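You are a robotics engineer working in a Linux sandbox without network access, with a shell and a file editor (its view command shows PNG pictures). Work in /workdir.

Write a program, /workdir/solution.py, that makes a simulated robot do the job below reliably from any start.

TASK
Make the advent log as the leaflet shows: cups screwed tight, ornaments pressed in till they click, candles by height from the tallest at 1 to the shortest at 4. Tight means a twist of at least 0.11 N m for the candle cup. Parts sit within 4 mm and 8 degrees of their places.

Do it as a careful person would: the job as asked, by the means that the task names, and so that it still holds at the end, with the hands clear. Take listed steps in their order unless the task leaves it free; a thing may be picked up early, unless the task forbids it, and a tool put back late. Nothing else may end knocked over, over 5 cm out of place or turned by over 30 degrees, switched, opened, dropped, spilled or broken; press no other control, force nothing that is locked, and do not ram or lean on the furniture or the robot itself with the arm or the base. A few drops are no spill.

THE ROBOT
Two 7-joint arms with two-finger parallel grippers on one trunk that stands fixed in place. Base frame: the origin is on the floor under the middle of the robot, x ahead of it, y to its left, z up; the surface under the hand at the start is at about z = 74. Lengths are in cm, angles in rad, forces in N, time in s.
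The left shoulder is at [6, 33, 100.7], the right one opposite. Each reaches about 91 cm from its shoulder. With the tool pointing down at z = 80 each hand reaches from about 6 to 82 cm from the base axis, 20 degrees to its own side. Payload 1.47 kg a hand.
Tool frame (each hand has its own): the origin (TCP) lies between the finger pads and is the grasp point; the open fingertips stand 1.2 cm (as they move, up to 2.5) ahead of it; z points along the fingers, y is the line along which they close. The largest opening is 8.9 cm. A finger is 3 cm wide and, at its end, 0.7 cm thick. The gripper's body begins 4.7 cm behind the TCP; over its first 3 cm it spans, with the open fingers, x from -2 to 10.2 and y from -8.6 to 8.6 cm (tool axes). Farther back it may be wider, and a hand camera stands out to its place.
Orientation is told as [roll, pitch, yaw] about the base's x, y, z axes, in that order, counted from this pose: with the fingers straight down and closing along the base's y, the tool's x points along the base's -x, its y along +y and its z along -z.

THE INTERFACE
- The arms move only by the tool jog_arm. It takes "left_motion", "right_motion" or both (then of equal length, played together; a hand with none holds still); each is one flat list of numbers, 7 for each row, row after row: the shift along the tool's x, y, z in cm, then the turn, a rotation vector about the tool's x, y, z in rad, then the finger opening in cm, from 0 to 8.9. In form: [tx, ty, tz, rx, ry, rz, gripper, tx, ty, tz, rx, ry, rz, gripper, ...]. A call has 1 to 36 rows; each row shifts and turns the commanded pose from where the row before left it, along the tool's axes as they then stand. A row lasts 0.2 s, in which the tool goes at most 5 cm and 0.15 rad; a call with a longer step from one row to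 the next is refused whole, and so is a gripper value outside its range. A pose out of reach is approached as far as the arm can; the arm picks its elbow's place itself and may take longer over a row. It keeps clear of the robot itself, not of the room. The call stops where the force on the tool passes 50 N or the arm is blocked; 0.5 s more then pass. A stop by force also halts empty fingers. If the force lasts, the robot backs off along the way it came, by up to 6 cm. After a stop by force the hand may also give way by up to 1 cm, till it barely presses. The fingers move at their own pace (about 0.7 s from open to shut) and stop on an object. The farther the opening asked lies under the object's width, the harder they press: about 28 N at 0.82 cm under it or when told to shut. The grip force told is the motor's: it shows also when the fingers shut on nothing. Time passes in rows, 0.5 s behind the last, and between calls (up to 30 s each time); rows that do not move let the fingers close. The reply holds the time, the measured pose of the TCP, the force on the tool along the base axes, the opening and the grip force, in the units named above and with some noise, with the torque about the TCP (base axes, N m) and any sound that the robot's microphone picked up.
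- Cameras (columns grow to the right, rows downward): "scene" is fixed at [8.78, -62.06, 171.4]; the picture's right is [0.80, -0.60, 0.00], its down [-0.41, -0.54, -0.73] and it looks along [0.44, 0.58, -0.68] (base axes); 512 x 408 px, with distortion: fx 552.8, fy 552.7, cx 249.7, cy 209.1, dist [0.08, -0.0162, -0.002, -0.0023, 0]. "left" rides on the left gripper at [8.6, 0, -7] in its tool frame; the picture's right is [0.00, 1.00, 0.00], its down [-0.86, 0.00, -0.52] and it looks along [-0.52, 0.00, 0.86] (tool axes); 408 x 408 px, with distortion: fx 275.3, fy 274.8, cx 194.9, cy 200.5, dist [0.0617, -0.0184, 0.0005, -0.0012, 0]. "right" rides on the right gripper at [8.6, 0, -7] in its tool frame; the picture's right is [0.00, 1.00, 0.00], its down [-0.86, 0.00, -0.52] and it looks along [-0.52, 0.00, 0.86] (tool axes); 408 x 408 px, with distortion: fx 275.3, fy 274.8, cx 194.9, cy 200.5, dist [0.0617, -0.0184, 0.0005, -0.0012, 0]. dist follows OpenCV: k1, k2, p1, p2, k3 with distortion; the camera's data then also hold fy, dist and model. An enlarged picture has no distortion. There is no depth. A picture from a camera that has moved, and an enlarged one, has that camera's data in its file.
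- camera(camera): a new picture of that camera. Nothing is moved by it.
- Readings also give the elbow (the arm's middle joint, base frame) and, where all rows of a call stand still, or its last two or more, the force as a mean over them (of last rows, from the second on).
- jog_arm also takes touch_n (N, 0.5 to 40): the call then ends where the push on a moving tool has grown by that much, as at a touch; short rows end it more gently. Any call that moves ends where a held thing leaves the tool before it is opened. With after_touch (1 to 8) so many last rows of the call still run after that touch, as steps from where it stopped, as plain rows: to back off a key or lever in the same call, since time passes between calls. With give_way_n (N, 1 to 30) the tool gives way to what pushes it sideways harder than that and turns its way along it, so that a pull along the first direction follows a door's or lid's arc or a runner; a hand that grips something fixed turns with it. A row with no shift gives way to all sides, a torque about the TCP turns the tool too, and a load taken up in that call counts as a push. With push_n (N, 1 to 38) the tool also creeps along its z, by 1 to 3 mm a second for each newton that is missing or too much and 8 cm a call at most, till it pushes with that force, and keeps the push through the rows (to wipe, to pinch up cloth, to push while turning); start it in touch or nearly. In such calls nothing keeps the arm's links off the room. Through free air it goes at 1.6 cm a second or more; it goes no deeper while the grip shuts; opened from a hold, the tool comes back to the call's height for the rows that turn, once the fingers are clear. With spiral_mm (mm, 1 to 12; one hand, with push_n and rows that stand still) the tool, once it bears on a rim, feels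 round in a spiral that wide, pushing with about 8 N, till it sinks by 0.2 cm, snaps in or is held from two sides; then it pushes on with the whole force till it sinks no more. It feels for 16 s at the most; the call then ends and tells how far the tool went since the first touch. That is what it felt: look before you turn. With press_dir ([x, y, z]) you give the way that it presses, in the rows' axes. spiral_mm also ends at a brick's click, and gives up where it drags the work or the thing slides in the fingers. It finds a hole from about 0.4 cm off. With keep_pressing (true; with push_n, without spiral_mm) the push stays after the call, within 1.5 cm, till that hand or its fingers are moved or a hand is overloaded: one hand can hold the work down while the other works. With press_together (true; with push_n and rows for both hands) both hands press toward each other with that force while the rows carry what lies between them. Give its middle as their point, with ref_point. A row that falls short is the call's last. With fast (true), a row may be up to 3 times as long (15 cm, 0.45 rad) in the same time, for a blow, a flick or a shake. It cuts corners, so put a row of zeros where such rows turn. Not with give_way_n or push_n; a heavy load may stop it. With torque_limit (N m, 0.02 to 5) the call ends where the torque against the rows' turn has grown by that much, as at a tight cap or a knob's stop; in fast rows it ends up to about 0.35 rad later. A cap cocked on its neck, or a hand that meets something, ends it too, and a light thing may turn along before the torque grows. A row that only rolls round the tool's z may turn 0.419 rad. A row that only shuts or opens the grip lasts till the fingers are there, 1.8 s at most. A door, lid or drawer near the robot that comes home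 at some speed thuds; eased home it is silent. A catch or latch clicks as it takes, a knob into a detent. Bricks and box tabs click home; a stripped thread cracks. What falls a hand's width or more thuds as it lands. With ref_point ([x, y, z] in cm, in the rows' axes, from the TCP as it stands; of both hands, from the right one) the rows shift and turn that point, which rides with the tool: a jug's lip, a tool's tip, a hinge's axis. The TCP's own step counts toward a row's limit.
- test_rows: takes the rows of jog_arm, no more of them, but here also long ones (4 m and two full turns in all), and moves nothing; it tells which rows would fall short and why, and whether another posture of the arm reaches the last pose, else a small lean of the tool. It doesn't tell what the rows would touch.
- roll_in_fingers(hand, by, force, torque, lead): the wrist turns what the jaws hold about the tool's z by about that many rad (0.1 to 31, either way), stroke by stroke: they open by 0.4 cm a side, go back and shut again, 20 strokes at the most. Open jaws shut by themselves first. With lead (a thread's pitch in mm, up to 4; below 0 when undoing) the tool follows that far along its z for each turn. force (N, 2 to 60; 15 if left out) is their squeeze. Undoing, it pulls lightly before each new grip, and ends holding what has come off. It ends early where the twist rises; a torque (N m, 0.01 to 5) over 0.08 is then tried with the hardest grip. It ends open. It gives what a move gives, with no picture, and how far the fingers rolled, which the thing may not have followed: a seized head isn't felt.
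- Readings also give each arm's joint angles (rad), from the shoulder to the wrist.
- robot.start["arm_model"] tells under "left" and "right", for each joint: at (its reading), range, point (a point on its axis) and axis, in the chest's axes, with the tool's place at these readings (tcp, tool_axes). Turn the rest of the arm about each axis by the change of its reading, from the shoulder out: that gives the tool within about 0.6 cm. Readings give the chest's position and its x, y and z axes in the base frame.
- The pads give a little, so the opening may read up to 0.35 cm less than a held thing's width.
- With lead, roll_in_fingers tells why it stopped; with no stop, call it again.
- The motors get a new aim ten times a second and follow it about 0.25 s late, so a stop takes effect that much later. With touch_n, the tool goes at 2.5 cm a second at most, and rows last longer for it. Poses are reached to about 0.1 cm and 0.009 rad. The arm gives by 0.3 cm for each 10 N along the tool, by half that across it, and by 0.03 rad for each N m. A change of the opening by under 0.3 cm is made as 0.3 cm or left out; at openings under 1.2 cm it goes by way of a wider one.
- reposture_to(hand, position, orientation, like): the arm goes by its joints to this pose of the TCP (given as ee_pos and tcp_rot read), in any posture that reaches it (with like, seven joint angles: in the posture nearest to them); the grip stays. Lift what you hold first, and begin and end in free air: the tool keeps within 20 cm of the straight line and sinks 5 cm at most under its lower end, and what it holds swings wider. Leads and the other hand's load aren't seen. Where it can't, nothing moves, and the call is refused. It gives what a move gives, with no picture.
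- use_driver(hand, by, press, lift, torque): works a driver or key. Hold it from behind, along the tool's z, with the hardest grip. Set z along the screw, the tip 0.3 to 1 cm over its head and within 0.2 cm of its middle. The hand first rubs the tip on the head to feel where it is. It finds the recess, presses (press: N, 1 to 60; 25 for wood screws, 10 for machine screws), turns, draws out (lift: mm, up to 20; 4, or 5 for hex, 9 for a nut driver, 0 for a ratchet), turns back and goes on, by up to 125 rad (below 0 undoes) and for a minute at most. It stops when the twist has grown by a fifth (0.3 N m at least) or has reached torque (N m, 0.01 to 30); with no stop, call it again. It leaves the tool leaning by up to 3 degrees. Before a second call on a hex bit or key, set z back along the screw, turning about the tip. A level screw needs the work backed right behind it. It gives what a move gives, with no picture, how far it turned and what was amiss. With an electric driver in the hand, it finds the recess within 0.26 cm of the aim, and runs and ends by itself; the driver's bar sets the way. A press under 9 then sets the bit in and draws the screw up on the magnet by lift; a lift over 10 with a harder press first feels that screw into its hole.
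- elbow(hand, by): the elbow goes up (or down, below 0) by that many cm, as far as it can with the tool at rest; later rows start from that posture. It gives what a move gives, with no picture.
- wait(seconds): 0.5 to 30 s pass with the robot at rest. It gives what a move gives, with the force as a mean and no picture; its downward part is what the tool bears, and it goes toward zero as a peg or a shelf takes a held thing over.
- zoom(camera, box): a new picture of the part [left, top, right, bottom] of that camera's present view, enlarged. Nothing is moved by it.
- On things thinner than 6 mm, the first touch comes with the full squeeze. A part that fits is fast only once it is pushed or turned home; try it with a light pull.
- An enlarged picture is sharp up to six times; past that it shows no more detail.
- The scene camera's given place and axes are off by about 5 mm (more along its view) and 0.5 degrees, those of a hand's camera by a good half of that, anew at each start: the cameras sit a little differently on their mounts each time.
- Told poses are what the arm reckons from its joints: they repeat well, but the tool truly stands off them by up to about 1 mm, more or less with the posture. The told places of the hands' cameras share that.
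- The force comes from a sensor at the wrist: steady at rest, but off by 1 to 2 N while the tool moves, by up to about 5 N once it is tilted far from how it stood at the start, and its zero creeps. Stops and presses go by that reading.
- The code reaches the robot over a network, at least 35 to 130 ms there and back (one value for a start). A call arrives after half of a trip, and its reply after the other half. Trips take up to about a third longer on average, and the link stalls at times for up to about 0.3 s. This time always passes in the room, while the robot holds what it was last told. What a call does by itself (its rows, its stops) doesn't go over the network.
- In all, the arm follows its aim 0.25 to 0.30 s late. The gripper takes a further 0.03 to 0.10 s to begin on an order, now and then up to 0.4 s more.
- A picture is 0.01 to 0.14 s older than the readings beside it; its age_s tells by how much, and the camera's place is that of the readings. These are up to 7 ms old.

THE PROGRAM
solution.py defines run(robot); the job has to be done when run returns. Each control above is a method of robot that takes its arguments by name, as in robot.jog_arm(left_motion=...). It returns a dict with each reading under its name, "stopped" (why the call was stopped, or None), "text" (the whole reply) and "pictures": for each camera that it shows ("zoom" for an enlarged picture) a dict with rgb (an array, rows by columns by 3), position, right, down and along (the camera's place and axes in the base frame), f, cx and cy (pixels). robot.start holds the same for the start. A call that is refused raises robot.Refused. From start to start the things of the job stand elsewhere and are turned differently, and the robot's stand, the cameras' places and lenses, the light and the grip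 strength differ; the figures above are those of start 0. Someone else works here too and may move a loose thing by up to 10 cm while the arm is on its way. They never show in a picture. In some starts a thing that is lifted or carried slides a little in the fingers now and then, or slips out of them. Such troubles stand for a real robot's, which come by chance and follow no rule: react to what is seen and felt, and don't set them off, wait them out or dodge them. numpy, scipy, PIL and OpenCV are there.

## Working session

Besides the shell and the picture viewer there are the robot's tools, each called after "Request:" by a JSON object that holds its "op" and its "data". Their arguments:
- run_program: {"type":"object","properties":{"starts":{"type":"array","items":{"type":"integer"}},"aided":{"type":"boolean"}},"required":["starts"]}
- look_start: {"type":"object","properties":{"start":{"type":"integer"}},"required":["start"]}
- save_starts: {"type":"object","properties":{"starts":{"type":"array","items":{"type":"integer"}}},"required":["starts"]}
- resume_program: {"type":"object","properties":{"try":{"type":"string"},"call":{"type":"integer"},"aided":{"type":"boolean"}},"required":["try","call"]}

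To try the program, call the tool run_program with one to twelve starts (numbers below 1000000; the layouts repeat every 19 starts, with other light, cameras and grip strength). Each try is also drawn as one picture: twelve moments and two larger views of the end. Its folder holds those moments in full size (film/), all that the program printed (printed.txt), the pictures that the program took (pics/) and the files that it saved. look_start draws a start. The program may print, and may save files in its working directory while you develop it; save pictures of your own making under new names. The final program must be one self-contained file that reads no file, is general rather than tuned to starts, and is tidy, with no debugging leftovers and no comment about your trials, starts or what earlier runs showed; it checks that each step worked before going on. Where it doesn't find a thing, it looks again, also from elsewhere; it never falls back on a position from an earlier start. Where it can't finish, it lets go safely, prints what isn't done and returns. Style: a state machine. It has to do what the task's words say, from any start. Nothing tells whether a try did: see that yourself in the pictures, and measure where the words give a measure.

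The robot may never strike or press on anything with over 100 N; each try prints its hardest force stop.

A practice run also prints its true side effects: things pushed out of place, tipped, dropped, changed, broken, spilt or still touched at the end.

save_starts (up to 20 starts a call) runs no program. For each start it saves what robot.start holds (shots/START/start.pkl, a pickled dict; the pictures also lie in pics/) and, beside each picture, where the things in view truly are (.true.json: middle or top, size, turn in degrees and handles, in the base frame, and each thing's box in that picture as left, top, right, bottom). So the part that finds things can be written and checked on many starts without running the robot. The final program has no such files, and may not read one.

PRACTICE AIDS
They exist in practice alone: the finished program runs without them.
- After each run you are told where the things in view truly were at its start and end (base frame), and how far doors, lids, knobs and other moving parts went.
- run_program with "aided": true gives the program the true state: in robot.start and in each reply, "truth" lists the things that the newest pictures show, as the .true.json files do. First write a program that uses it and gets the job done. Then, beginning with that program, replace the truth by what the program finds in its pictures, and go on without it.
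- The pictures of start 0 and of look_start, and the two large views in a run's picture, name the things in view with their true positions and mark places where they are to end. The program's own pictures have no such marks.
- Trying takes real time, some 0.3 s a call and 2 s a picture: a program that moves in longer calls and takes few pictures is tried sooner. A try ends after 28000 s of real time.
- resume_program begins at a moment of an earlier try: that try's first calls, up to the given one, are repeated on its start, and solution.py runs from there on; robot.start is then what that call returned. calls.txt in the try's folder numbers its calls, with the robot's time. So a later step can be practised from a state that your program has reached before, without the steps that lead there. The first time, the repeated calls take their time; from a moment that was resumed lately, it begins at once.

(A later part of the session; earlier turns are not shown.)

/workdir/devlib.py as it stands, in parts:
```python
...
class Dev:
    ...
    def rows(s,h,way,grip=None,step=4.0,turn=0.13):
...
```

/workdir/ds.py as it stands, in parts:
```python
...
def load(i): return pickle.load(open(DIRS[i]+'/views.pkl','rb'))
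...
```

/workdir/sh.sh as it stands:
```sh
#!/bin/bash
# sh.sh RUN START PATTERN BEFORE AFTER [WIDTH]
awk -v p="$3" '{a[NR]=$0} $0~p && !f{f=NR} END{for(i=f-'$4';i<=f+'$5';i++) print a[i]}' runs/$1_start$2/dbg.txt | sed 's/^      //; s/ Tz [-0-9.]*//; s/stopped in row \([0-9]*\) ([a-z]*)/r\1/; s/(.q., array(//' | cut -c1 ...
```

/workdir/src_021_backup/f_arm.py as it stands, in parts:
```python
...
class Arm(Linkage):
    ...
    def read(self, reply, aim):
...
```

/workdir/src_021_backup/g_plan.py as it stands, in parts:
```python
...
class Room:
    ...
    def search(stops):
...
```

```bash
cd /workdir; ls runs | tr '\n' ' '
```

```text
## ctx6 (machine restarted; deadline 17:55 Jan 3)
TODO list of ctx5 written. sv.py runs/016_start* = real-survey dataset test (all OK). Run 017 (aided 0,4,10,11,6,18): start 0 completed. lg.sh output is LONG - always grep/head.
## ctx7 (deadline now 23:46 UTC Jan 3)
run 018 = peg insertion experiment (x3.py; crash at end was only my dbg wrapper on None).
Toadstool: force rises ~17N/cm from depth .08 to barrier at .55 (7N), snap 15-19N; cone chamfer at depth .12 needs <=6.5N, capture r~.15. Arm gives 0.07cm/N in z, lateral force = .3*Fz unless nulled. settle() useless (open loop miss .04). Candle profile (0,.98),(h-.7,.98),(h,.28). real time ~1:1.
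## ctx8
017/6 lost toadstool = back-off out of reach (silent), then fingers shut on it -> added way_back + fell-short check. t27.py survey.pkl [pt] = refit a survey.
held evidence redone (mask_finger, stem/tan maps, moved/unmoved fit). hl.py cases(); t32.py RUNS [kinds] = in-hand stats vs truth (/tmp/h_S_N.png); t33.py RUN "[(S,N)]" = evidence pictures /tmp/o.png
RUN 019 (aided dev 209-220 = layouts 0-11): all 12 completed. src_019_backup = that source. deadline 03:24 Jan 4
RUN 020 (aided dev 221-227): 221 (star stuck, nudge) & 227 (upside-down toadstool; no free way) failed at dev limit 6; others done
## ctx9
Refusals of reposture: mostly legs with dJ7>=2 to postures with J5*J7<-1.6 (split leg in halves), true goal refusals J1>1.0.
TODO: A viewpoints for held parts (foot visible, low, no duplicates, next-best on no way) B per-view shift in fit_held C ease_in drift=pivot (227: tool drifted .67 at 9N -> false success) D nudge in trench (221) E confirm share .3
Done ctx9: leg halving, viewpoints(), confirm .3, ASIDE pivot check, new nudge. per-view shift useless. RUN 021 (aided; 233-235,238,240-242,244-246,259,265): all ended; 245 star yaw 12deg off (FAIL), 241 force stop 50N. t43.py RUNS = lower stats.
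002_start0 003_start0 004_start0 005_start0 006_start1 006_start12 006_start17 006_start9 008_start114 008_start133 008_start152 008_start19 008_start38 008_start57 008_start76 008_start95 009_start190 009_start191 009_start192 009_start193 009_start194 009_start195 009_start196 009_start197 009_start198 009_start199 010_start200 010_start201 010_start202 010_start203 010_start204 010_start205 010_start206 010_start207 010_start208 011_start0 011_start16 011_start4 012_start0 012_start1 012_start10 012_start16 012_start4 013_start1 014_start1 015_start1 016_start20 016_start21 016_start22 016_start23 016_start24 016_start25 016_start26 016_start27 016_start28 016_start29 017_start0 017_start10 017_start11 017_start18 017_start4 017_start6 018_start0 018_start11 018_start4 018_start6 019_start209 019_start210 019_start211 019_start212 019_start213 019_start214 019_start215 019_start216 019_start217 019_start218 019_start219 019_start220 020_start221 020_start222 020_start223 020_start224 020_start225 020_start226 020_start227 021_start233 021_start234 021_start235 021_start238 021_start240 021_start241 021_start242 021_start244 021_start245 021_start246 021_start259 021_start265 
```

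```bash
cd /workdir; cat > t46.py <<'EOF'
import re,sys,glob
for run in sys.argv[1:]:
  for d in sorted(glob.glob(f'runs/{run}_start*')):
    L=open(d+'/dbg.txt').read().split('\n')
    i=0; logyaw=None
    while i<len(L):
        m=re.match(r'  log \[.*\] (\S+) boards',L[i])
        if m: logyaw=float(m.group(1))
        if L[i].startswith('PRESS'):
            j=i+1; rows=[]; kind=None
            while not re.match(r'[A-Z]',L[j]):
                m=re.match(r'  confirm d\d+ (\w+)',L[j])
                if m: kind=m.group(1)
                m=re.search(r'jog (\w) .*?\[([^\]]*)\] \[([^\]]*)\] F \[([^\]]*)\] Tz (\S+)',L[j])
                if m and kind: rows.append((m.group(1),[float(x) for x in m.group(2).split(',')],[float(x) for x in m.group(3).split()],[float(x) for x in m.group(4).split(',')],'snap' in L[j],'stopped' in L[j] and 'TOUCH' not in L[j]))
                j+=1
            if rows:
                F=max(rows,key=lambda r:r[3][2]); sn=any(r[4] for r in rows)
                rel=((rows[0][2][2]-logyaw-90+90)%180-90)
                zs=[r[1][2] for r in rows[1:-2]]
                print(d[5:],kind,rows[0][0],'rpy',rows[0][2],'rel %.0f'%rel,'Fmax',F[3],'n',len(rows),'dz %.2f'%(zs[0]-min(zs)) if zs else '', 'SNAP' if sn else '---NO', 'STOP' if any(r[5] for r in rows) else '')
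            i=j
        else: i+=1
EOF
python3 t46.py 019 020 021 > /tmp/p.txt; grep star /tmp/p.txt | grep " star "; echo; grep -v " star " /tmp/p.txt | grep -E "NO|STOP"; wc -l /tmp/p.txt
```

```text
019_start209 star l rpy [0.0, -0.0, -61.0] rel 27 Fmax [-0.9, 0.0, 10.8] n 9 dz 0.12 SNAP 
019_start210 star r rpy [-0.0, 0.0, 91.0] rel 1 Fmax [-0.1, -0.1, 7.9] n 8 dz 0.12 SNAP 
019_start211 star l rpy [0.0, 0.0, -60.0] rel 32 Fmax [0.5, 0.0, 5.0] n 7 dz 0.12 SNAP 
019_start212 star r rpy [0.0, -0.0, 87.0] rel -2 Fmax [-0.5, -0.7, 11.0] n 9 dz 0.15 SNAP 
019_start213 star r rpy [0.0, -0.0, 167.0] rel -1 Fmax [-1.1, -1.3, 10.2] n 9 dz 0.17 SNAP 
019_start214 star r rpy [-0.0, -0.0, -97.0] rel -2 Fmax [-0.6, 0.3, 10.7] n 9 dz 0.10 SNAP 
019_start215 star r rpy [-0.0, 0.0, -173.0] rel 1 Fmax [-2.0, 0.1, 7.1] n 8 dz 0.14 SNAP 
019_start216 star r rpy [0.0, 0.0, 78.0] rel 2 Fmax [0.1, -0.3, 10.0] n 9 dz 0.15 SNAP 
019_start217 star r rpy [0.0, 0.0, 87.0] rel 1 Fmax [1.3, 1.1, 4.8] n 7 dz 0.17 SNAP 
019_start218 star l rpy [0.0, 0.0, -148.0] rel -59 Fmax [0.2, 0.6, 7.4] n 8 dz 0.15 SNAP 
019_start219 star r rpy [-0.0, 4.0, -130.0] rel 48 Fmax [-1.5, -1.8, 10.8] n 9 dz 0.13 SNAP 
019_start220 star r rpy [-0.0, 0.0, 95.0] rel 5 Fmax [-1.3, 0.7, 8.6] n 8 dz 0.12 SNAP 
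020_start222 star l rpy [-0.0, 0.0, -149.0] rel -56 Fmax [-0.5, 0.3, 9.1] n 9 dz 0.12 SNAP 
020_start223 star l rpy [0.0, 0.0, -60.0] rel 29 Fmax [0.0, 1.4, 8.8] n 8 dz 0.11 SNAP 
020_start224 star r rpy [0.0, 0.0, 119.0] rel 37 Fmax [-0.8, -0.4, 8.1] n 8 dz 0.13 SNAP 
020_start225 star l rpy [0.0, 0.0, -73.0] rel 17 Fmax [-1.4, 0.9, 7.3] n 8 dz 0.15 SNAP 
020_start226 star r rpy [0.0, 13.0, 175.0] rel 83 Fmax [0.3, 1.5, 8.7] n 9 dz 0.15 SNAP 
021_start233 star r rpy [-0.0, 0.0, 85.0] rel 0 Fmax [-1.2, 1.1, 7.9] n 8 dz 0.14 SNAP 
021_start234 star r rpy [-0.0, 0.0, -173.0] rel 1 Fmax [-0.3, -1.1, 11.0] n 9 dz 0.11 SNAP 
021_start235 star r rpy [0.0, 0.0, -104.0] rel 1 Fmax [-1.0, -0.7, 10.9] n 9 dz 0.12 SNAP 
021_start238 star r rpy [0.0, 4.0, -124.0] rel 54 Fmax [-0.1, 0.0, 11.6] n 10 dz 0.13 SNAP 
021_start240 star r rpy [0.0, 0.0, 66.0] rel -27 Fmax [0.3, 0.2, 9.8] n 9 dz 0.15 SNAP 
021_start241 star l rpy [0.0, 0.0, -63.0] rel 30 Fmax [0.4, -0.3, 6.6] n 8 dz 0.13 SNAP 
021_start242 star l rpy [-0.0, -0.0, -135.0] rel -45 Fmax [-0.1, 0.8, 11.3] n 9 dz 0.17 SNAP 
021_start244 star l rpy [-0.0, 0.0, -73.0] rel 17 Fmax [-0.4, 0.6, 6.3] n 7 dz 0.07 SNAP 
021_start245 star r rpy [0.0, 13.0, 176.0] rel 84 Fmax [-0.3, 9.3, 31.7] n 22 dz 0.73 ---NO STOP
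021_start245 star l rpy [0.0, 4.0, 166.0] rel 74 Fmax [-0.3, -1.0, 7.5] n 8 dz 0.14 SNAP 
021_start246 star r rpy [-0.0, 0.0, 93.0] rel 2 Fmax [-1.0, -1.1, 5.8] n 7 dz 0.13 SNAP 
021_start259 star r rpy [-0.0, 0.0, 65.0] rel -28 Fmax [-0.1, 0.1, 8.3] n 8 dz 0.13 SNAP 
021_start265 star r rpy [-0.0, 0.0, -89.0] rel 1 Fmax [0.7, -0.1, 5.3] n 7 dz 0.12 SNAP 

021_start235 toadstool r rpy [-0.0, 0.0, 3.0] rel -72 Fmax [-0.2, -0.4, 5.5] n 5 dz 0.10 ---NO 
021_start240 toadstool r rpy [0.0, 0.0, -14.0] rel 74 Fmax [0.2, 0.0, 7.0] n 5 dz 0.03 ---NO 
021_start241 toadstool l rpy [0.0, -0.0, -57.0] rel 36 Fmax [-0.5, 1.0, 20.6] n 14 dz 0.57 SNAP STOP
155 /tmp/p.txt
```

```bash
cd /workdir; cat dlib.py; cat > t47.py <<'EOF'
import re,sys,glob,pickle,numpy as np,math
for run in sys.argv[1:]:
  for d in sorted(glob.glob(f'runs/{run}_start*')):
    out=[]
    for f in sorted(glob.glob(d+'/d*_star.jpg')):
        n=f.split('/')[-1][:4]; tag=f.split('_')[-2]
        P=pickle.load(open(f'{d}/{n}.pkl','rb'))
        T=[t for t in P['truth'] or [] if t['name']=='star pick']
        if not T or P['poses'][1] is None: continue
        t=T[0]; p,R=P['poses'][1]
        if R[2,2]<0.95: continue
        if not out: k=list(t)
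        yaw=math.degrees(math.atan2(R[1,0],R[0,0]))
        out.append('%s%s/%d:%.1f'%(tag[:2],n[2:],len(P['views']),(yaw-t.get('yaw',np.nan)+90)%180-90))
    print(d[5:],' '.join(out))
print(k,t)
EOF
python3 t47.py 019 020 021
```

```text
from dev import *
import json,os
K={k.name:k for k in KIT}
def unpack(t):
    l,b,fl,P=t
    return Scene(Pose(*l),[Pose(*x) for x in b],Pose(*fl),[Part(K[n],Pose(p,R)) for n,p,R in P])
def load_scene(f): return unpack(pickle.load(open(f,'rb')))
def dload(run,start,n):
    D_='runs/%03d_start%d/'%(run,start); d=pickle.load(open(D_+'d%03d.pkl'%n,'rb')); V=[]
    for v in d['views']:
        if len(v)>5: pic=dict(v[5]); pic['rgb']=cv2.imdecode(pic['rgb'],1)
        else:
            Z=[int(l.split()[0]) for l in open(D_+'calls.txt') if 'zoom' in l]; F=sorted(glob.glob(D_+'pics/*_zoom.png'),key=lambda f:int(os.path.basename(f).split('_')[0]))
            f=F[Z.index(v[0])][:-4] if v[0] in Z and Z.index(v[0])<len(F) else ''
            if not os.path.exists(f+'.png'): return None
            pic=json.load(open(f+'.json')); pic['rgb']=cv2.imread(f+'.png')[...,::-1]
        V.append(View(pic,Camera(v[1],Pose(v[2],v[3])),v[4].astype(float)))
    sc=unpack(d['scene']); k=K[d['kind']]; poses=[q and Pose(*q) for q in d['poses']]
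    return k,poses,V,sc,d['truth']
def bench_at(start,sc):
    b=Bench(FakeRobot(start)); b.scene=sc
    for a in b.arms: a.q=a.home; a.pose=a.aim=a.tool_at(a.q)
    return b
019_start209 co35/1:0.2 in36/3:-1.8 co37/1:0.4 co38/1:0.3 co59/4:-0.2
019_start210 co43/1:0.1 in44/3:-1.5 co45/1:-0.2 co46/1:0.2 co73/4:-0.7
019_start211 co38/1:0.1 in39/3:-0.9 co40/1:-0.6 co41/1:0.0 co64/4:-0.1
019_start212 co50/1:-0.1 in51/3:-1.0 co52/1:0.1 co53/1:0.0 co80/4:-0.5
019_start213 co46/1:-0.1 in47/3:-2.3 co48/1:0.1 co49/1:1.0 co75/4:1.7
019_start214 co42/1:-0.1 in43/3:0.3 co44/1:-0.5 co45/1:-0.3 co69/4:-2.0
019_start215 co45/1:0.2 in46/3:-0.6 co47/1:-0.8 co48/1:-0.7 co71/4:-0.1
019_start216 co45/1:0.6 in46/3:-1.0 co47/1:0.8 co48/1:-0.1 co69/4:-0.6
019_start217 co39/1:0.0 in40/3:-1.2 co41/1:0.2 co42/1:0.1 co63/4:-0.6
019_start218 co46/1:0.1 in47/3:-1.1 co48/1:0.4 co49/1:1.2 co75/4:0.2
019_start219 in43/3:0.5 co44/1:0.5 co45/1:-0.3 co69/4:-0.6
019_start220 in38/3:0.5 co39/1:1.2 co40/1:0.1 co63/4:-0.4
020_start221 
020_start222 in48/3:-1.5 in49/4:-2.0 in50/5:-0.0 co51/1:0.0 co52/1:0.3 co79/4:-0.9
020_start223 co42/1:-0.6 in43/3:-2.0 co44/1:-0.1 co45/1:-0.0 co67/4:-0.3
020_start224 in50/3:-0.3 co51/1:0.2 co52/1:-0.2 co75/4:-0.6
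020_start225 in48/3:0.0 co49/1:-0.1 co50/1:-0.1 co76/4:-0.0
020_start226 co47/1:-0.7 in48/3:-1.2 in49/4:-1.2 in50/5:-1.1 co51/1:-0.9 co52/1:-0.6 co78/4:-0.7
020_start227 
021_start233 co53/1:-0.0 in54/3:-1.5 co55/1:-0.1 co56/1:0.2 co79/4:-0.5
021_start234 co44/1:0.1 in45/3:-0.6 co46/1:-0.5 co47/1:0.2 co68/4:0.1
021_start235 co47/1:0.6 in48/3:0.9 co49/1:0.7 co50/1:-0.0 co75/4:-0.6
021_start238 in46/3:0.9 co47/1:-0.3 co48/1:-0.7 co69/4:0.0
021_start240 in46/3:-1.0 in47/4:-1.3 in48/5:-1.4 co49/1:0.5 co50/1:0.3 co73/4:-0.3
021_start241 in46/3:-0.2 co47/1:-0.4 co48/1:-0.4 co69/4:-0.5
021_start242 co46/1:-0.3 in47/3:-1.1 co48/1:-0.2 co49/1:0.3 co70/4:-0.4
021_start244 in50/3:0.6 co51/1:-0.5 co52/1:-0.2 co73/4:-0.2
021_start245 co44/1:0.4 in45/3:-0.7 co46/1:0.3 co47/1:-0.5 co48/4:0.8 co49/1:-0.6 co70/4:0.9
021_start246 co50/1:0.2 in51/3:-0.6 co52/1:-0.0 co53/1:-0.2 co74/4:-0.3
021_start259 in42/3:-0.2 co43/1:-0.0 co44/1:-0.1 co65/4:-0.3
021_start265 co45/1:-0.2 in46/3:0.1 co47/1:0.0 co48/1:0.0 co69/4:0.3
['name', 'centre', 'size', 'yaw', 'tilt', 'foot_top_z'] {'name': 'star pick', 'centre': [57.1, 0.2, 82.9], 'size': [4.9, 1.6, 10.9], 'yaw': -90.0, 'tilt': 0, 'foot_top_z': [77.4, 88.3]}
```

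```bash
cd /workdir; ./sh.sh 021 235 'did not click' 16 2 170; echo; ./sh.sh 021 240 'did not click' 34 2 170; echo;  ./sh.sh 021 241 'force on the tool passed\|overload\|stopped in row 1' 16 6 190
```

```text
#624 924 jog r  [54.69, 15.67, 82.13] [1. 0. 0.] F [1.8, 1.1, -1.6] w 3.15   
RELEASE t=924 cpu=67
#625 925 jog r  [54.66, 15.75, 82.35] [1. 0. 0.] F [-0.4, -0.1, -0.2] w 4.8   
#626 928 jog r  [54.72, 15.64, 89.37] [1. 1. 0.] F [-0.4, -0.2, -0.2] w 4.8   
  confirm d43 toadstool moved [-0.04 -0.01  0.  ] c [54.73 15.64 80.3 ] err [ 0.13 -0.06  0.  ] tilt 0.0 true 2 [7.08 7.23]
CHOOSE t=928 cpu=68
PRESS t=928 cpu=68
#628 929 rep l  [36.0, 32.91, 105.38] [ -0. -24. -20.] F [-0.3, 1.2, -0.4] w 8.88 [-0.17, -0.96,  0.03,  2.65,  0.24,  1.1 ,  2.58]))  
#629 930 jog r  [54.72, 15.64, 89.37] [1. 0. 0.] F [-0.3, 0.0, 0.1] w 0.0   
#630 931 rep r  [54.7, 15.77, 88.41] [-0.  0.  3.] F [-0.9, 0.3, 0.4] w 0.0 [ 0.75,  0.91,  0.07,  0.93, -0.06,  1.31, -2.38]))  
  confirm d44 toadstool moved [-0.02 -0.    0.  ] c [54.71 15.64 80.3 ] err [ 0.11 -0.06  0.  ] tilt 0.0 true 2 [7.09 7.19]
#632 932 jog r  [54.77, 15.7, 85.75] [-0.  0.  3.] F [-0.2, 0.0, 0.3] w 0.0   
#633 934 jog r {'touch_n': 3} [54.79, 15.71, 85.16] [-0.  0.  3.] F [-0.6, 0.2, 0.3] w 0.0  r7: TOUCH 
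#634 935 jog r  [54.82, 15.78, 85.06] [ 0. -1.  2.] F [-0.2, -0.4, 5.5] w 0.0   
#635 936 jog r  [54.78, 15.81, 85.06] [ 0. -1.  2.] F [-0.1, -0.3, 5.3] w 0.0   
#636 937 jog r  [54.69, 15.71, 88.35] [ 0. -0.  2.] F [-0.4, 0.1, -0.1] w 0.0   
  !! press Trouble('the toadstool did not click')
RECOVER t=937 cpu=68
SURVEY t=937 cpu=68

ALIGN t=734 cpu=43
#526 737 rep l  [67.67, 6.54, 92.82] [  -0.  -36. -105.] F [0.7, -0.7, 0.9] w 8.88 [0.2 , 0.78, 0.01, 1.13, 0.63, 1.33, 1.33]))  
#529 740 rep l  [36.0, 32.92, 105.34] [ -0. -24. -20.] F [0.5, -0.7, 0.7] w 8.88 [-0.16, -0.97,  0.02,  2.66,  0.24,  1.09,  2.58]))  
#530 746 rep l  [47.43, -5.13, 92.8] [  0. -36. -15.] F [0.0, -0.5, 0.7] w 8.88 [ 0.64,  0.11,  0.13,  2.22, -0.89,  0.39, -1.87]))  
  log n 9 moved [ 0.   -0.01  0.  ] -0.18
  inhand d29 toadstool foot moved [ 0.01 -0.1  -0.08] axis [-0.34  0.42] yaw 0.0 c [63.39 -9.49 82.68] err [ 0.09  0.01 -0.02] tilt 0.5 true 0 [11.45 14.62]
#533 752 rep l  [35.96, 32.91, 105.41] [  0. -24. -20.] F [0.8, -0.2, 0.6] w 8.88 [-0.16, -0.96,  0.03,  2.65,  0.24,  1.1 ,  2.58]))  
LOWER t=752 cpu=44
#534 754 jog r  [63.24, -9.43, 83.1] [  0.   0. -13.] F [0.4, -0.5, 0.9] w 3.23   
#535 755 jog r  [63.27, -9.42, 83.17] [  0.   0. -13.] F [0.5, -0.3, 0.9] w 3.23   
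#536 757 jog r {'touch_n': 2.5} [63.28, -9.37, 82.44] [  0.   0. -13.] F [1.5, 0.7, 0.9] w 3.23  r7: TOUCH 
#537 758 jog r  [63.29, -9.37, 82.45] [  0.   0. -13.] F [0.3, 0.0, 2.2] w 3.23   
#538 758 jog r  [63.29, -9.37, 82.36] [  0.   0. -13.] F [-0.4, 0.0, 3.5] w 3.23   
#539 759 jog r  [63.29, -9.37, 82.33] [  0.   0. -13.] F [-0.8, -0.3, 4.3] w 3.23   
#540 760 jog r  [63.28, -9.36, 82.28] [  0.   0. -13.] F [0.0, -0.5, 5.1] w 3.23   
#541 761 jog r  [63.29, -9.36, 82.23] [  0.   0. -13.] F [-0.6, -1.0, 6.5] w 3.23   
#542 761 jog r  [63.27, -9.38, 82.23] [  0.   0. -13.] F [-0.2, -0.2, 6.2] w 3.23   
#543 762 jog r  [63.28, -9.38, 82.07] [  0.   0. -13.] F [-0.8, -0.1, 6.4] w 3.23   
#544 763 jog r  [63.27, -9.39, 82.07] [  0.   0. -13.] F [1.1, 1.8, 1.1] w 3.23   
RELEASE t=763 cpu=44
#545 764 jog r  [63.27, -9.4, 82.06] [  0.   0. -13.] F [0.3, -0.1, 1.0] w 4.76   
#546 766 jog r  [63.23, -9.42, 89.16] [  0.   0. -13.] F [0.4, 0.4, 0.7] w 4.76   
  confirm d30 toadstool moved [0.04 0.06 0.  ] c [63.34 -9.34 80.3 ] err [0.04 0.06 0.  ] tilt 0.0 true 1 [7.08 7.17]
CHOOSE t=766 cpu=44
PRESS t=766 cpu=44
#548 767 rep l  [35.96, 32.9, 105.4] [  0. -24. -20.] F [0.7, -0.1, 0.6] w 8.88 [-0.16, -0.96,  0.03,  2.65,  0.24,  1.1 ,  2.58]))  
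#549 768 jog r  [63.24, -9.42, 89.14] [  0.   0. -13.] F [0.7, 0.4, 0.7] w 0.0   
#550 769 rep r  [63.31, -9.45, 88.38] [  0.   0. -14.] F [0.6, 0.3, 1.2] w 0.0 [ 0.38,  0.58,  0.02,  1.48, -0.01,  1.08, -2.49]))  
  confirm d31 toadstool moved [-0.04 -0.01  0.  ] c [63.3  -9.35 80.3 ] err [-0.    0.05  0.  ] tilt 0.0 true 1 [7.02 7.12]
#552 770 jog r  [63.31, -9.48, 85.67] [  0.   0. -14.] F [0.4, -0.2, 0.9] w 0.0   
#553 772 jog r {'touch_n': 3} [63.34, -9.4, 85.16] [  0.   0. -14.] F [0.9, 0.4, 1.4] w 0.0  r8: TOUCH 
#554 774 jog r  [63.42, -9.4, 85.13] [  0.  -0. -15.] F [0.2, 0.0, 7.0] w 0.0   
#555 774 jog r  [63.43, -9.39, 85.13] [  0.  -0. -15.] F [0.4, -0.1, 6.8] w 0.0   
#556 776 jog r  [63.29, -9.48, 88.41] [  0.   0. -14.] F [0.7, 0.0, 0.5] w 0.0   
  !! press Trouble('the toadstool did not click')
RECOVER t=776 cpu=45
SURVEY t=776 cpu=45

#210 349 jog r  [69.22, -1.09, 82.42] [-0. -0. 46.] F [-0.1, -0.2, 0.2] w 4.04   
#211 352 jog r  [69.2, -1.09, 82.45] [ 0. -0.  7.] F [0.3, 0.1, 0.2] w 4.04   
#212 353 jog r  [69.19, -1.15, 82.4] [ 0. -0.  7.] F [0.2, 0.0, 0.1] w 4.04   
#213 354 jog r  [69.19, -1.15, 82.41] [ 0. -0.  7.] F [0.1, -0.2, 0.3] w 2.92   
#214 357 jog r {'torque_limit': 0.06} [69.15, -1.17, 82.37] [   0.    0. -131.] F [-0.1, -0.1, 0.3] w 2.92  r8: TORQUE 
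#215 360 jog r {'torque_limit': 0.145} [69.14, -1.16, 82.36] [   0.    0. -165.] F [0.2, -0.1, 0.5] w 2.92   
#216 362 jog r  [69.14, -1.16, 82.36] [   0.    0. -165.] F [0.1, -0.1, 0.4] w 2.92   
#217 363 jog r  [69.14, -1.15, 82.35] [   0.    0. -165.] F [0.0, 0.0, 0.3] w 4.0   
#218 365 jog r  [69.19, -1.14, 82.37] [ 0. -0.  7.] F [0.3, 0.1, 0.3] w 4.0   
#219 366 jog r  [69.27, -1.22, 82.47] [ 0. -0.  7.] F [0.1, 0.0, 0.4] w 4.0   
#220 367 jog r  [69.26, -1.17, 82.48] [ 0. -0.  7.] F [0.2, 1.1, 0.5] w 2.92   
#221 372 jog r {'torque_limit': 0.06} [69.25, -1.12, 82.38] [ 0. -0. 46.] F [-0.8, 2.4, 1.6] w 2.92   
#222 372 jog r  [69.28, -1.23, 82.33] [ 0. -0. 46.] F [0.1, 0.0, 0.4] w 4.0   
#223 376 jog r  [69.3, -1.2, 82.35] [ 0. -0.  7.] F [0.5, 0.1, 0.2] w 4.0   
#224 377 jog r  [69.27, -1.2, 82.42] [ 0. -0.  7.] F [0.1, 0.1, 0.2] w 4.0   
#225 378 jog r  [69.27, -1.17, 82.44] [ 0. -0.  7.] F [0.0, 1.0, 0.3] w 2.83   
#226 382 jog r {'torque_limit': 0.06} [69.19, -1.13, 82.35] [  0.  -0. 111.] F [-0.6, -0.3, 0.4] w 2.83  r13: TORQUE 
#227 383 jog r {'torque_limit': 0.05499999999999999} [69.19, -1.13, 82.35] [  0.  -0. 111.] F [0.1, -0.2, 0.4] w 2.83  r2: TORQUE 
#228 384 jog r  [69.19, -1.12, 82.35] [  0.   0. 111.] F [-0.1, -0.1, 0.3] w 2.83   
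#229 385 jog r  [69.19, -1.12, 82.35] [  0.   0. 111.] F [0.3, 0.0, 0.2] w 4.04   
#230 388 jog r  [69.16, -1.08, 82.35] [0. 0. 8.] F [-0.1, 0.2, 0.6] w 4.04   
#231 389 jog r  [69.25, -1.15, 82.47] [-0. -0.  7.] F [0.0, 0.1, 0.4] w 4.04   
#232 390 jog r  [69.24, -1.16, 82.48] [-0. -0.  7.] F [-0.1, 0.4, 0.5] w 2.92   awk: warning: escape sequence `\|' treated as plain `|'
```

```bash
cd /workdir; cat > t48.py <<'EOF'
import re,sys,glob,numpy as np,collections
S=collections.defaultdict(list)
for run in sys.argv[1:]:
  for d in sorted(glob.glob(f'runs/{run}_start*')):
    L=open(d+'/dbg.txt').read().split('\n')
    i=0
    while i<len(L):
        if L[i].startswith('PRESS'):
            j=i+1; rows=[]; kind=None
            while not re.match(r'[A-Z]',L[j]):
                m=re.match(r'  confirm d\d+ (\w+)',L[j])
                if m: kind=m.group(1)
                m=re.search(r'jog (\w) .*?\[([^\]]*)\] \[([^\]]*)\] F \[([^\]]*)\] Tz (\S+)',L[j])
                if m and kind: rows.append((m.group(1),[float(x) for x in m.group(2).split(',')],[float(x) for x in m.group(3).split()],[float(x) for x in m.group(4).split(',')],'snap' in L[j],'stopped' in L[j] and 'TOUCH' not in L[j]))
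                j+=1
            sn=[k for k,r in enumerate(rows) if r[4]]
            if sn and abs(rows[0][2][1])<1:
                k=sn[0]; S[kind].append((rows[1][1][2],rows[2][1][2],rows[k][1][2],rows[k-1][3][2],rows[k][3][2],rows[0][1][2]))
            i=j
        else: i+=1
np.set_printoptions(precision=2,suppress=True)
for k,v in S.items():
    v=np.array(v); print(k,len(v),'touch z, next z, z at snap, F before, F at snap, start z'); print(np.percentile(v,[0,10,50,90,100],axis=0))
EOF
python3 t48.py 019 020 021; grep -n "stopped" runs/021_start241/dbg.txt | grep -v "TOUCH\|TORQUE" | cut -c1-250
```

```text
cone 48 touch z, next z, z at snap, F before, F at snap, start z
[[85.31 85.3  85.15  7.3   9.1  85.93]
 [85.41 85.4  85.28  8.58 10.97 85.96]
 [85.46 85.45 85.33 13.65 15.65 86.02]
 [85.5  85.49 85.36 19.03 20.58 86.06]
 [85.53 85.52 85.38 20.3  22.9  86.15]]
toadstool 55 touch z, next z, z at snap, F before, F at snap, start z
[[84.89 84.89 84.32  7.   -0.1  85.64]
 [84.97 84.97 84.49  8.02  6.88 85.66]
 [85.05 85.04 84.56 13.3  11.9  85.72]
 [85.12 85.12 84.61 18.06 16.52 85.76]
 [85.15 85.15 84.67 25.1  23.   85.79]]
star 25 touch z, next z, z at snap, F before, F at snap, start z
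[[90.65 90.64 90.55  2.9   4.8  91.38]
 [90.79 90.78 90.68  3.74  5.5  91.4 ]
 [90.86 90.84 90.72  6.9   8.3  91.45]
 [90.89 90.88 90.75  8.3  10.96 91.51]
 [90.9  90.89 90.78  8.7  11.3  91.55]]
586:      #550 854 jog l  [64.97, 11.57, 84.55] [  1.  -1. -57.] F [0.1, 0.1, -0.1] Tz 0.0 w 0.0  stopped in row 1 (left): the force on the tool passed its limit at 50 N (the readings are from after the stop) ['heard: snap']
```

```bash
cd /workdir; sed -n 560,592p runs/021_start241/dbg.txt | cut -c1-150; grep " toadstool " /tmp/p.txt | awk '{for(i=1;i<=NF;i++) if($i=="Fmax") print $(i+3)}' | tr -d ']' | sort -n | tr '\n' ' '; cat runs/021_start241/printed.txt | tail -5; ls runs/021_start241 | grep -v "^d0\|scene_\|survey_"
```

```text
      #527 827 jog r  [64.68, 11.47, 82.85] [  -0.   13. -168.] F [-0.5, -0.4, 5.2] Tz 0.02 w 3.24   
      #528 828 jog r  [64.68, 11.47, 82.82] [  -0.   14. -168.] F [-1.0, -0.6, 6.3] Tz 0.03 w 3.24   
      #529 828 jog r  [64.69, 11.48, 82.77] [  -0.   14. -168.] F [-1.2, -0.9, 7.1] Tz 0.02 w 3.24   
      #530 829 jog r  [64.68, 11.46, 82.75] [  -0.   14. -168.] F [-0.3, 0.0, 8.1] Tz 0.02 w 3.24   
      #531 830 jog r  [64.67, 11.47, 82.55] [  -0.   14. -168.] F [-0.3, 0.4, 7.5] Tz 0.02 w 3.24   
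      #532 831 jog r  [64.65, 11.46, 82.55] [  -0.   14. -168.] F [0.3, 0.6, 1.7] Tz 0.0 w 3.24   
RELEASE t=831 cpu=51
      #533 832 jog r  [64.64, 11.46, 82.53] [  -0.   14. -168.] F [-0.3, 0.1, 0.4] Tz 0.01 w 4.76   
      #534 835 jog r  [63.01, 11.04, 89.46] [  -0.   14. -168.] F [-0.5, -0.5, -0.1] Tz 0.02 w 4.76   
  confirm d39 toadstool moved [-0.09  0.02  0.  ] c [65.02 11.58 80.3 ] err [-0.18  0.08  0.  ] tilt 0.0 true 1 [7.23 7.58]
CHOOSE t=835 cpu=51
PRESS t=835 cpu=51
      #536 838 rep r  [35.96, -32.95, 105.36] [  0. -24.  20.] F [-0.3, -0.1, 0.1] Tz 0.0 w 4.76 ('q', array([-0.16, -0.97,  0.03,  2.65,  0.24,  1.1 
      #537 840 jog l  [36.04, 32.88, 105.39] [  0. -24. -20.] F [-0.1, 0.9, 0.2] Tz -0.05 w 0.0   
      #538 843 rep l  [65.03, 11.61, 88.34] [  0.  -0. -57.] F [0.1, 0.3, -0.6] Tz 0.0 w 0.0 ('q', array([ 0.33,  0.61,  0.02,  1.43, -0.01,  1.1 ,  2
  confirm d40 toadstool moved [ 0.24 -0.01  0.  ] c [65.26 11.57 80.3 ] err [0.06 0.07 0.  ] tilt 0.0 true 1 [6.85 7.24]
      #540 844 jog l  [65.03, 11.65, 85.76] [  0.  -0. -57.] F [0.3, 0.1, -0.4] Tz 0.0 w 0.0   
      #541 846 jog l {'touch_n': 3} [65.1, 11.6, 85.12] [  0.  -0. -57.] F [0.0, 0.5, -0.2] Tz 0.0 w 0.0  stopped in row 8 (left): TOUCH 
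      #542 847 jog l  [65.14, 11.59, 85.12] [  0.  -0. -57.] F [-0.1, 0.7, 2.2] Tz -0.01 w 0.0   
      #543 848 jog l  [65.23, 11.5, 85.11] [  0.  -0. -57.] F [0.4, 0.6, 5.6] Tz 0.0 w 0.0   
      #544 849 jog l  [65.15, 11.52, 85.11] [  0.  -1. -57.] F [-0.2, 0.5, 7.8] Tz 0.0 w 0.0   
      #545 850 jog l  [65.16, 11.44, 85.07] [  1.  -1. -57.] F [0.0, 0.8, 11.1] Tz 0.0 w 0.0   
      #546 851 jog l  [65.09, 11.51, 85.05] [  1.  -1. -57.] F [-0.1, 0.6, 13.1] Tz -0.01 w 0.0   
      #547 852 jog l  [65.08, 11.6, 84.98] [  1.  -1. -57.] F [-0.2, 0.8, 15.7] Tz -0.01 w 0.0   
      #548 852 jog l  [65.07, 11.6, 84.93] [  1.  -1. -57.] F [-0.3, 1.1, 18.6] Tz 0.0 w 0.0   
      #549 853 jog l  [65.11, 11.58, 84.9] [  1.  -1. -57.] F [-0.5, 1.0, 20.6] Tz 0.0 w 0.0   
      #550 854 jog l  [64.97, 11.57, 84.55] [  1.  -1. -57.] F [0.1, 0.1, -0.1] Tz 0.0 w 0.0  stopped in row 1 (left): the force on the tool passed it
      #551 856 jog l  [65.18, 11.51, 84.67] [  0.   0. -57.] F [0.0, 0.1, -0.4] Tz 0.0 w 0.0   
      #552 857 jog l  [65.17, 11.51, 84.67] [  0.   0. -57.] F [0.1, 0.2, -0.4] Tz 0.0 w 0.0   
      #553 858 jog l  [65.17, 11.48, 88.33] [  0.   0. -57.] F [-0.2, 0.6, -0.8] Tz -0.02 w 0.0   
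CHOOSE t=858 cpu=52
      #554 861 rep l  [36.05, 32.92, 105.41] [ -0. -24. -20.] F [-0.5, 0.8, 0.3] Tz -0.04 w 0.0 ('q', array([-0.16, -0.96,  0.02,  2.65,  0.24,  1.09,
      #555 864 rep r  [80.42, -29.34, 81.64] [  0. -36.  45.] F [-0.3, -0.4, -0.4] Tz 0.01 w 4.76 ('q', array([-0.04,  0.89,  0.  ,  1.32,  0.79,  0.6
5.5 7.0 7.0 7.2 7.4 7.7 8.0 8.2 8.2 8.4 8.6 8.7 9.0 9.0 9.0 9.4 9.6 9.6 10.7 11.1 11.1 11.3 11.4 11.9 11.9 12.2 12.3 12.8 13.1 13.1 13.3 13.3 13.7 13.8 13.9 13.9 14.2 14.4 14.5 14.6 14.8 14.8 14.8 15.0 15.7 15.9 16.0 16.2 16.3 16.4 16.4 16.7 16.9 17.5 17.7 18.0 18.1 20.0 20.1 20.5 20.6 20.8 25.1 nudge: no way to take the star
The advent log is made.
t 1257 cpu 74
calls.txt
dbg.txt
film
film.png
pics
printed.txt
solution.py
```

```bash
cd /workdir; for s in 233 234 235 238 240 241 242 244 245 246 259 265; do echo "== $s"; grep -n '!!' runs/021_start$s/dbg.txt | cut -c1-120; done; ./sh.sh 021 238 'not caught well' 12 1 190;  ./sh.sh 021 265 'not caught well' 12 1 190; ./sh.sh 021 233 'not caught well' 12 1 190; ./sh.sh 021 244 'not caught well' 12 1 190
```

```text
== 233
133:  !! grasp Trouble('the cup was not caught well')
455:  !! release Trouble('the cone did not stay where it was put')
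== 234
== 235
178:  !! grasp Trouble('the cup has slipped out')
672:  !! press Trouble('the toadstool did not click')
== 238
45:  !! grasp Trouble('the cup was not caught well')
654:  !! choose Trouble('the star is not where it was')
== 240
580:  !! press Trouble('the toadstool did not click')
690:  !! choose Trouble('the star is not where it was')
== 241
599:  !! nudge Trouble('no way to take the star')
== 242
68:  !! approach Trouble('no free way for the left arm')
588:  !! carry Trouble('no free way for the left arm')
== 244
621:  !! grasp Trouble('the star was not caught well')
== 245
806:  !! press Trouble('the star did not click')
== 246
== 259
== 265
45:  !! grasp Trouble('the cup was not caught well')
#50 62 rep r  [73.82, -26.06, 83.6] [  0. -27.  45.] F [-0.7, -0.3, -1.1] w 8.88 [0.03, 0.66, 0.01, 1.61, 0.57, 0.59, 1.96]))  
#52 65 rep r  [78.28, -21.67, 85.7] [   0.    9. -165.] F [-0.2, -0.2, -0.4] w 8.88 [ 0.14,  0.95,  0.02,  0.97,  0.  ,  1.06, -0.11]))  
  examine d1 cup c [ 78.15 -21.6   75.43] err [-0.05 -0.1   0.03] tilt 86.2 true 86 [16.19 17.65]
  PLAN cup [61. 24. 77.] 0 left -> SLOT [68.   9.5 78.8] lean 0 w 2.9 hold [0.  0.  3.3] cost 0.5 = 0.5 -0.0 0.0
APPROACH t=65 cpu=16
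#54 74 rep r  [35.99, -32.88, 105.39] [ -0. -24.  20.] F [-0.2, -0.3, -0.6] w 8.88 [-0.16, -0.96,  0.02,  2.65,  0.24,  1.09,  2.58]))  
#55 75 jog l  [36.08, 32.87, 105.4] [  0. -24. -20.] F [-0.2, 0.6, -0.2] w 4.37   
#56 77 rep l  [61.5, 24.44, 85.84] [  0.  -0. -45.] F [0.0, 0.2, 0.1] w 4.37 [ 0.17,  0.42, -0.02,  1.81,  0.01,  0.91,  2.49]))  
  confirm d2 cup moved [0.05 0.02 0.  ] c [61.51 24.5  77.  ] err [ 0.01 -0.    0.  ] tilt 0.0 true 0 [9.12 9.14]
GRASP t=77 cpu=16
#58 81 jog l {'touch_n': 6} [61.52, 24.43, 78.86] [  0.  -0. -45.] F [-0.2, 0.1, 0.2] w 4.37   
#59 83 jog l  [61.52, 24.44, 78.88] [  0.  -0. -45.] F [-0.2, 0.1, 0.0] w 0.0   
  !! grasp Trouble('the cup was not caught well')
RECOVER t=83 cpu=16
#50 64 rep r  [64.61, -41.15, 84.66] [  0. -17.  30.] F [0.2, 0.2, 0.2] w 8.89 [-0.14,  0.41, -0.04,  1.93,  0.37,  0.61,  2.15]))  
#52 68 rep r  [71.14, -38.78, 85.39] [  0.  -5. 180.] F [0.4, -0.1, 0.4] w 8.89 [-0.09,  0.84,  0.01,  1.12, -0.01,  1.26, -0.08]))  
  examine d1 cup c [ 68.55 -38.87  75.35] err [-0.05  0.13 -0.05] tilt 89.2 true 86 [13.95 15.31]
  PLAN cup [57. 16. 77.] 0 left -> SLOT [52.2  5.  78.8] lean 0 w 2.9 hold [0.  0.  3.3] cost 0.5 = 0.5 0.0 0.0
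APPROACH t=68 cpu=19
#54 77 rep r  [36.02, -32.9, 105.38] [  0. -24.  20.] F [0.0, -0.2, 0.2] w 8.89 [-0.16, -0.96,  0.02,  2.65,  0.24,  1.09,  2.58]))  
#55 79 jog l  [35.99, 32.94, 105.42] [  0. -24. -20.] F [0.4, 0.2, 0.1] w 4.45   
#56 85 rep l  [56.57, 16.36, 85.88] [ 0.  0. 27.] F [0.0, 0.2, 0.1] w 4.45 [ 0.29,  0.33,  0.03,  1.94, -0.01,  0.87, -2.34]))  
  confirm d2 cup moved [ 0.08 -0.11  0.  ] c [56.7  16.27 77.  ] err [ 0.   -0.03  0.  ] tilt 0.0 true 0 [9.02 9.04]
GRASP t=85 cpu=19
#58 89 jog l {'touch_n': 6} [56.67, 16.26, 78.84] [ 0.  0. 27.] F [-0.4, 0.2, 0.3] w 4.45   
#59 90 jog l  [56.66, 16.28, 78.84] [ 0.  0. 27.] F [-0.5, 0.3, 0.4] w 0.0   
  !! grasp Trouble('the cup was not caught well')
RECOVER t=90 cpu=19
#135 219 jog r  [55.0, -4.98, 86.51] [-0. -0.  2.] F [0.0, 0.2, -0.3] w 4.05   
CHOOSE t=219 cpu=24
  PLAN cup [ 67. -32.  77.] 0 right -> SLOT [64.3 -5.8 78.8] lean 0 w 2.9 hold [0.  0.  3.3] cost 0.5 = 0.5 0.0 0.0
APPROACH t=219 cpu=26
#136 222 rep l  [36.03, 32.89, 105.39] [  0. -24. -20.] F [0.7, 0.4, -1.0] w 4.41 [-0.16, -0.96,  0.03,  2.65,  0.24,  1.09,  2.58]))  
#137 223 jog r  [55.0, -5.0, 86.47] [-1. -0.  2.] F [0.1, 0.0, -0.2] w 4.45   
#138 230 rep r  [67.26, -31.93, 91.87] [ 0. -0. 59.] F [-0.2, 0.3, 0.1] w 4.45 [ 0.05,  0.53, -0.04,  1.47,  0.03,  1.15,  2.1 ]))  
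#139 231 rep r  [67.29, -31.98, 85.95] [ 0.  0. 59.] F [0.0, 0.0, -0.4] w 4.45 [ 0.05,  0.58, -0.05,  1.55,  0.03,  1.01,  2.1 ]))  
  confirm d6 cup moved [-0.07  0.05  0.  ] c [ 67.23 -31.87  77.  ] err [-0.07  0.13  0.  ] tilt 0.0 true 0 [8.89 8.95]
GRASP t=231 cpu=26
#141 235 jog r {'touch_n': 6} [67.17, -31.86, 78.85] [ 0.  0. 59.] F [0.0, 0.6, -0.1] w 4.45   
#142 236 jog r  [67.17, -31.87, 78.88] [ 0.  0. 59.] F [0.0, 0.3, 0.1] w 0.0   
  !! grasp Trouble('the cup was not caught well')
RECOVER t=236 cpu=26
#567 840 jog r  [48.7, -21.21, 84.82] [ 0.  9. 75.] F [-0.1, 0.0, -0.3] w 8.88   
#569 844 rep r  [43.59, -15.91, 81.73] [ -0. -36. -45.] F [-0.2, 0.1, -0.4] w 8.88 [ 0.52,  0.1 ,  0.15,  2.47, -1.01,  0.78, -0.87]))  
  examine d42 star c [ 51.48 -19.92  74.64] err [ 0.08  0.08 -0.06] tilt 92.7 true 93 [23.38 25.6 ]
  PLAN star [ 49. -21.  75.] 93 left -> SLOT [59.8 -6.9 77.9] lean 92 w 4.87 hold [2.23 0.   9.34] cost 15.3 = 6.3 2.7 5.8
APPROACH t=844 cpu=55
#571 850 rep r  [36.02, -32.9, 105.36] [  0. -24.  20.] F [0.4, 0.7, -0.4] w 8.88 [-0.16, -0.96,  0.02,  2.65,  0.24,  1.1 ,  2.58]))  
#572 852 jog l  [36.02, 32.98, 105.42] [  0. -24. -20.] F [0.6, 0.5, 0.6] w 6.4   
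#573 857 rep l  [47.47, -20.92, 83.7] [-4. -1. 23.] F [-0.2, 0.2, -0.2] w 6.4 [ 0.89,  0.81,  0.04,  1.26, -0.02,  1.  , -1.82]))  
  confirm d43 star moved [-0.02  0.03 -0.05] c [ 51.46 -19.9   74.63] err [ 0.06  0.1  -0.07] tilt 92.2 true 93 [12.64 13.25]
GRASP t=857 cpu=56
#575 861 jog l {'touch_n': 6} [47.74, -21.33, 76.73] [-4. -1. 23.] F [-0.1, 0.3, 0.0] w 6.4   
#576 862 jog l  [47.82, -21.5, 77.27] [-5. -1. 23.] F [0.2, 0.0, 1.0] w 0.0  r1: the held thing left the tool 
  !! grasp Trouble('the star was not caught well')
RECOVER t=862 cpu=56
```

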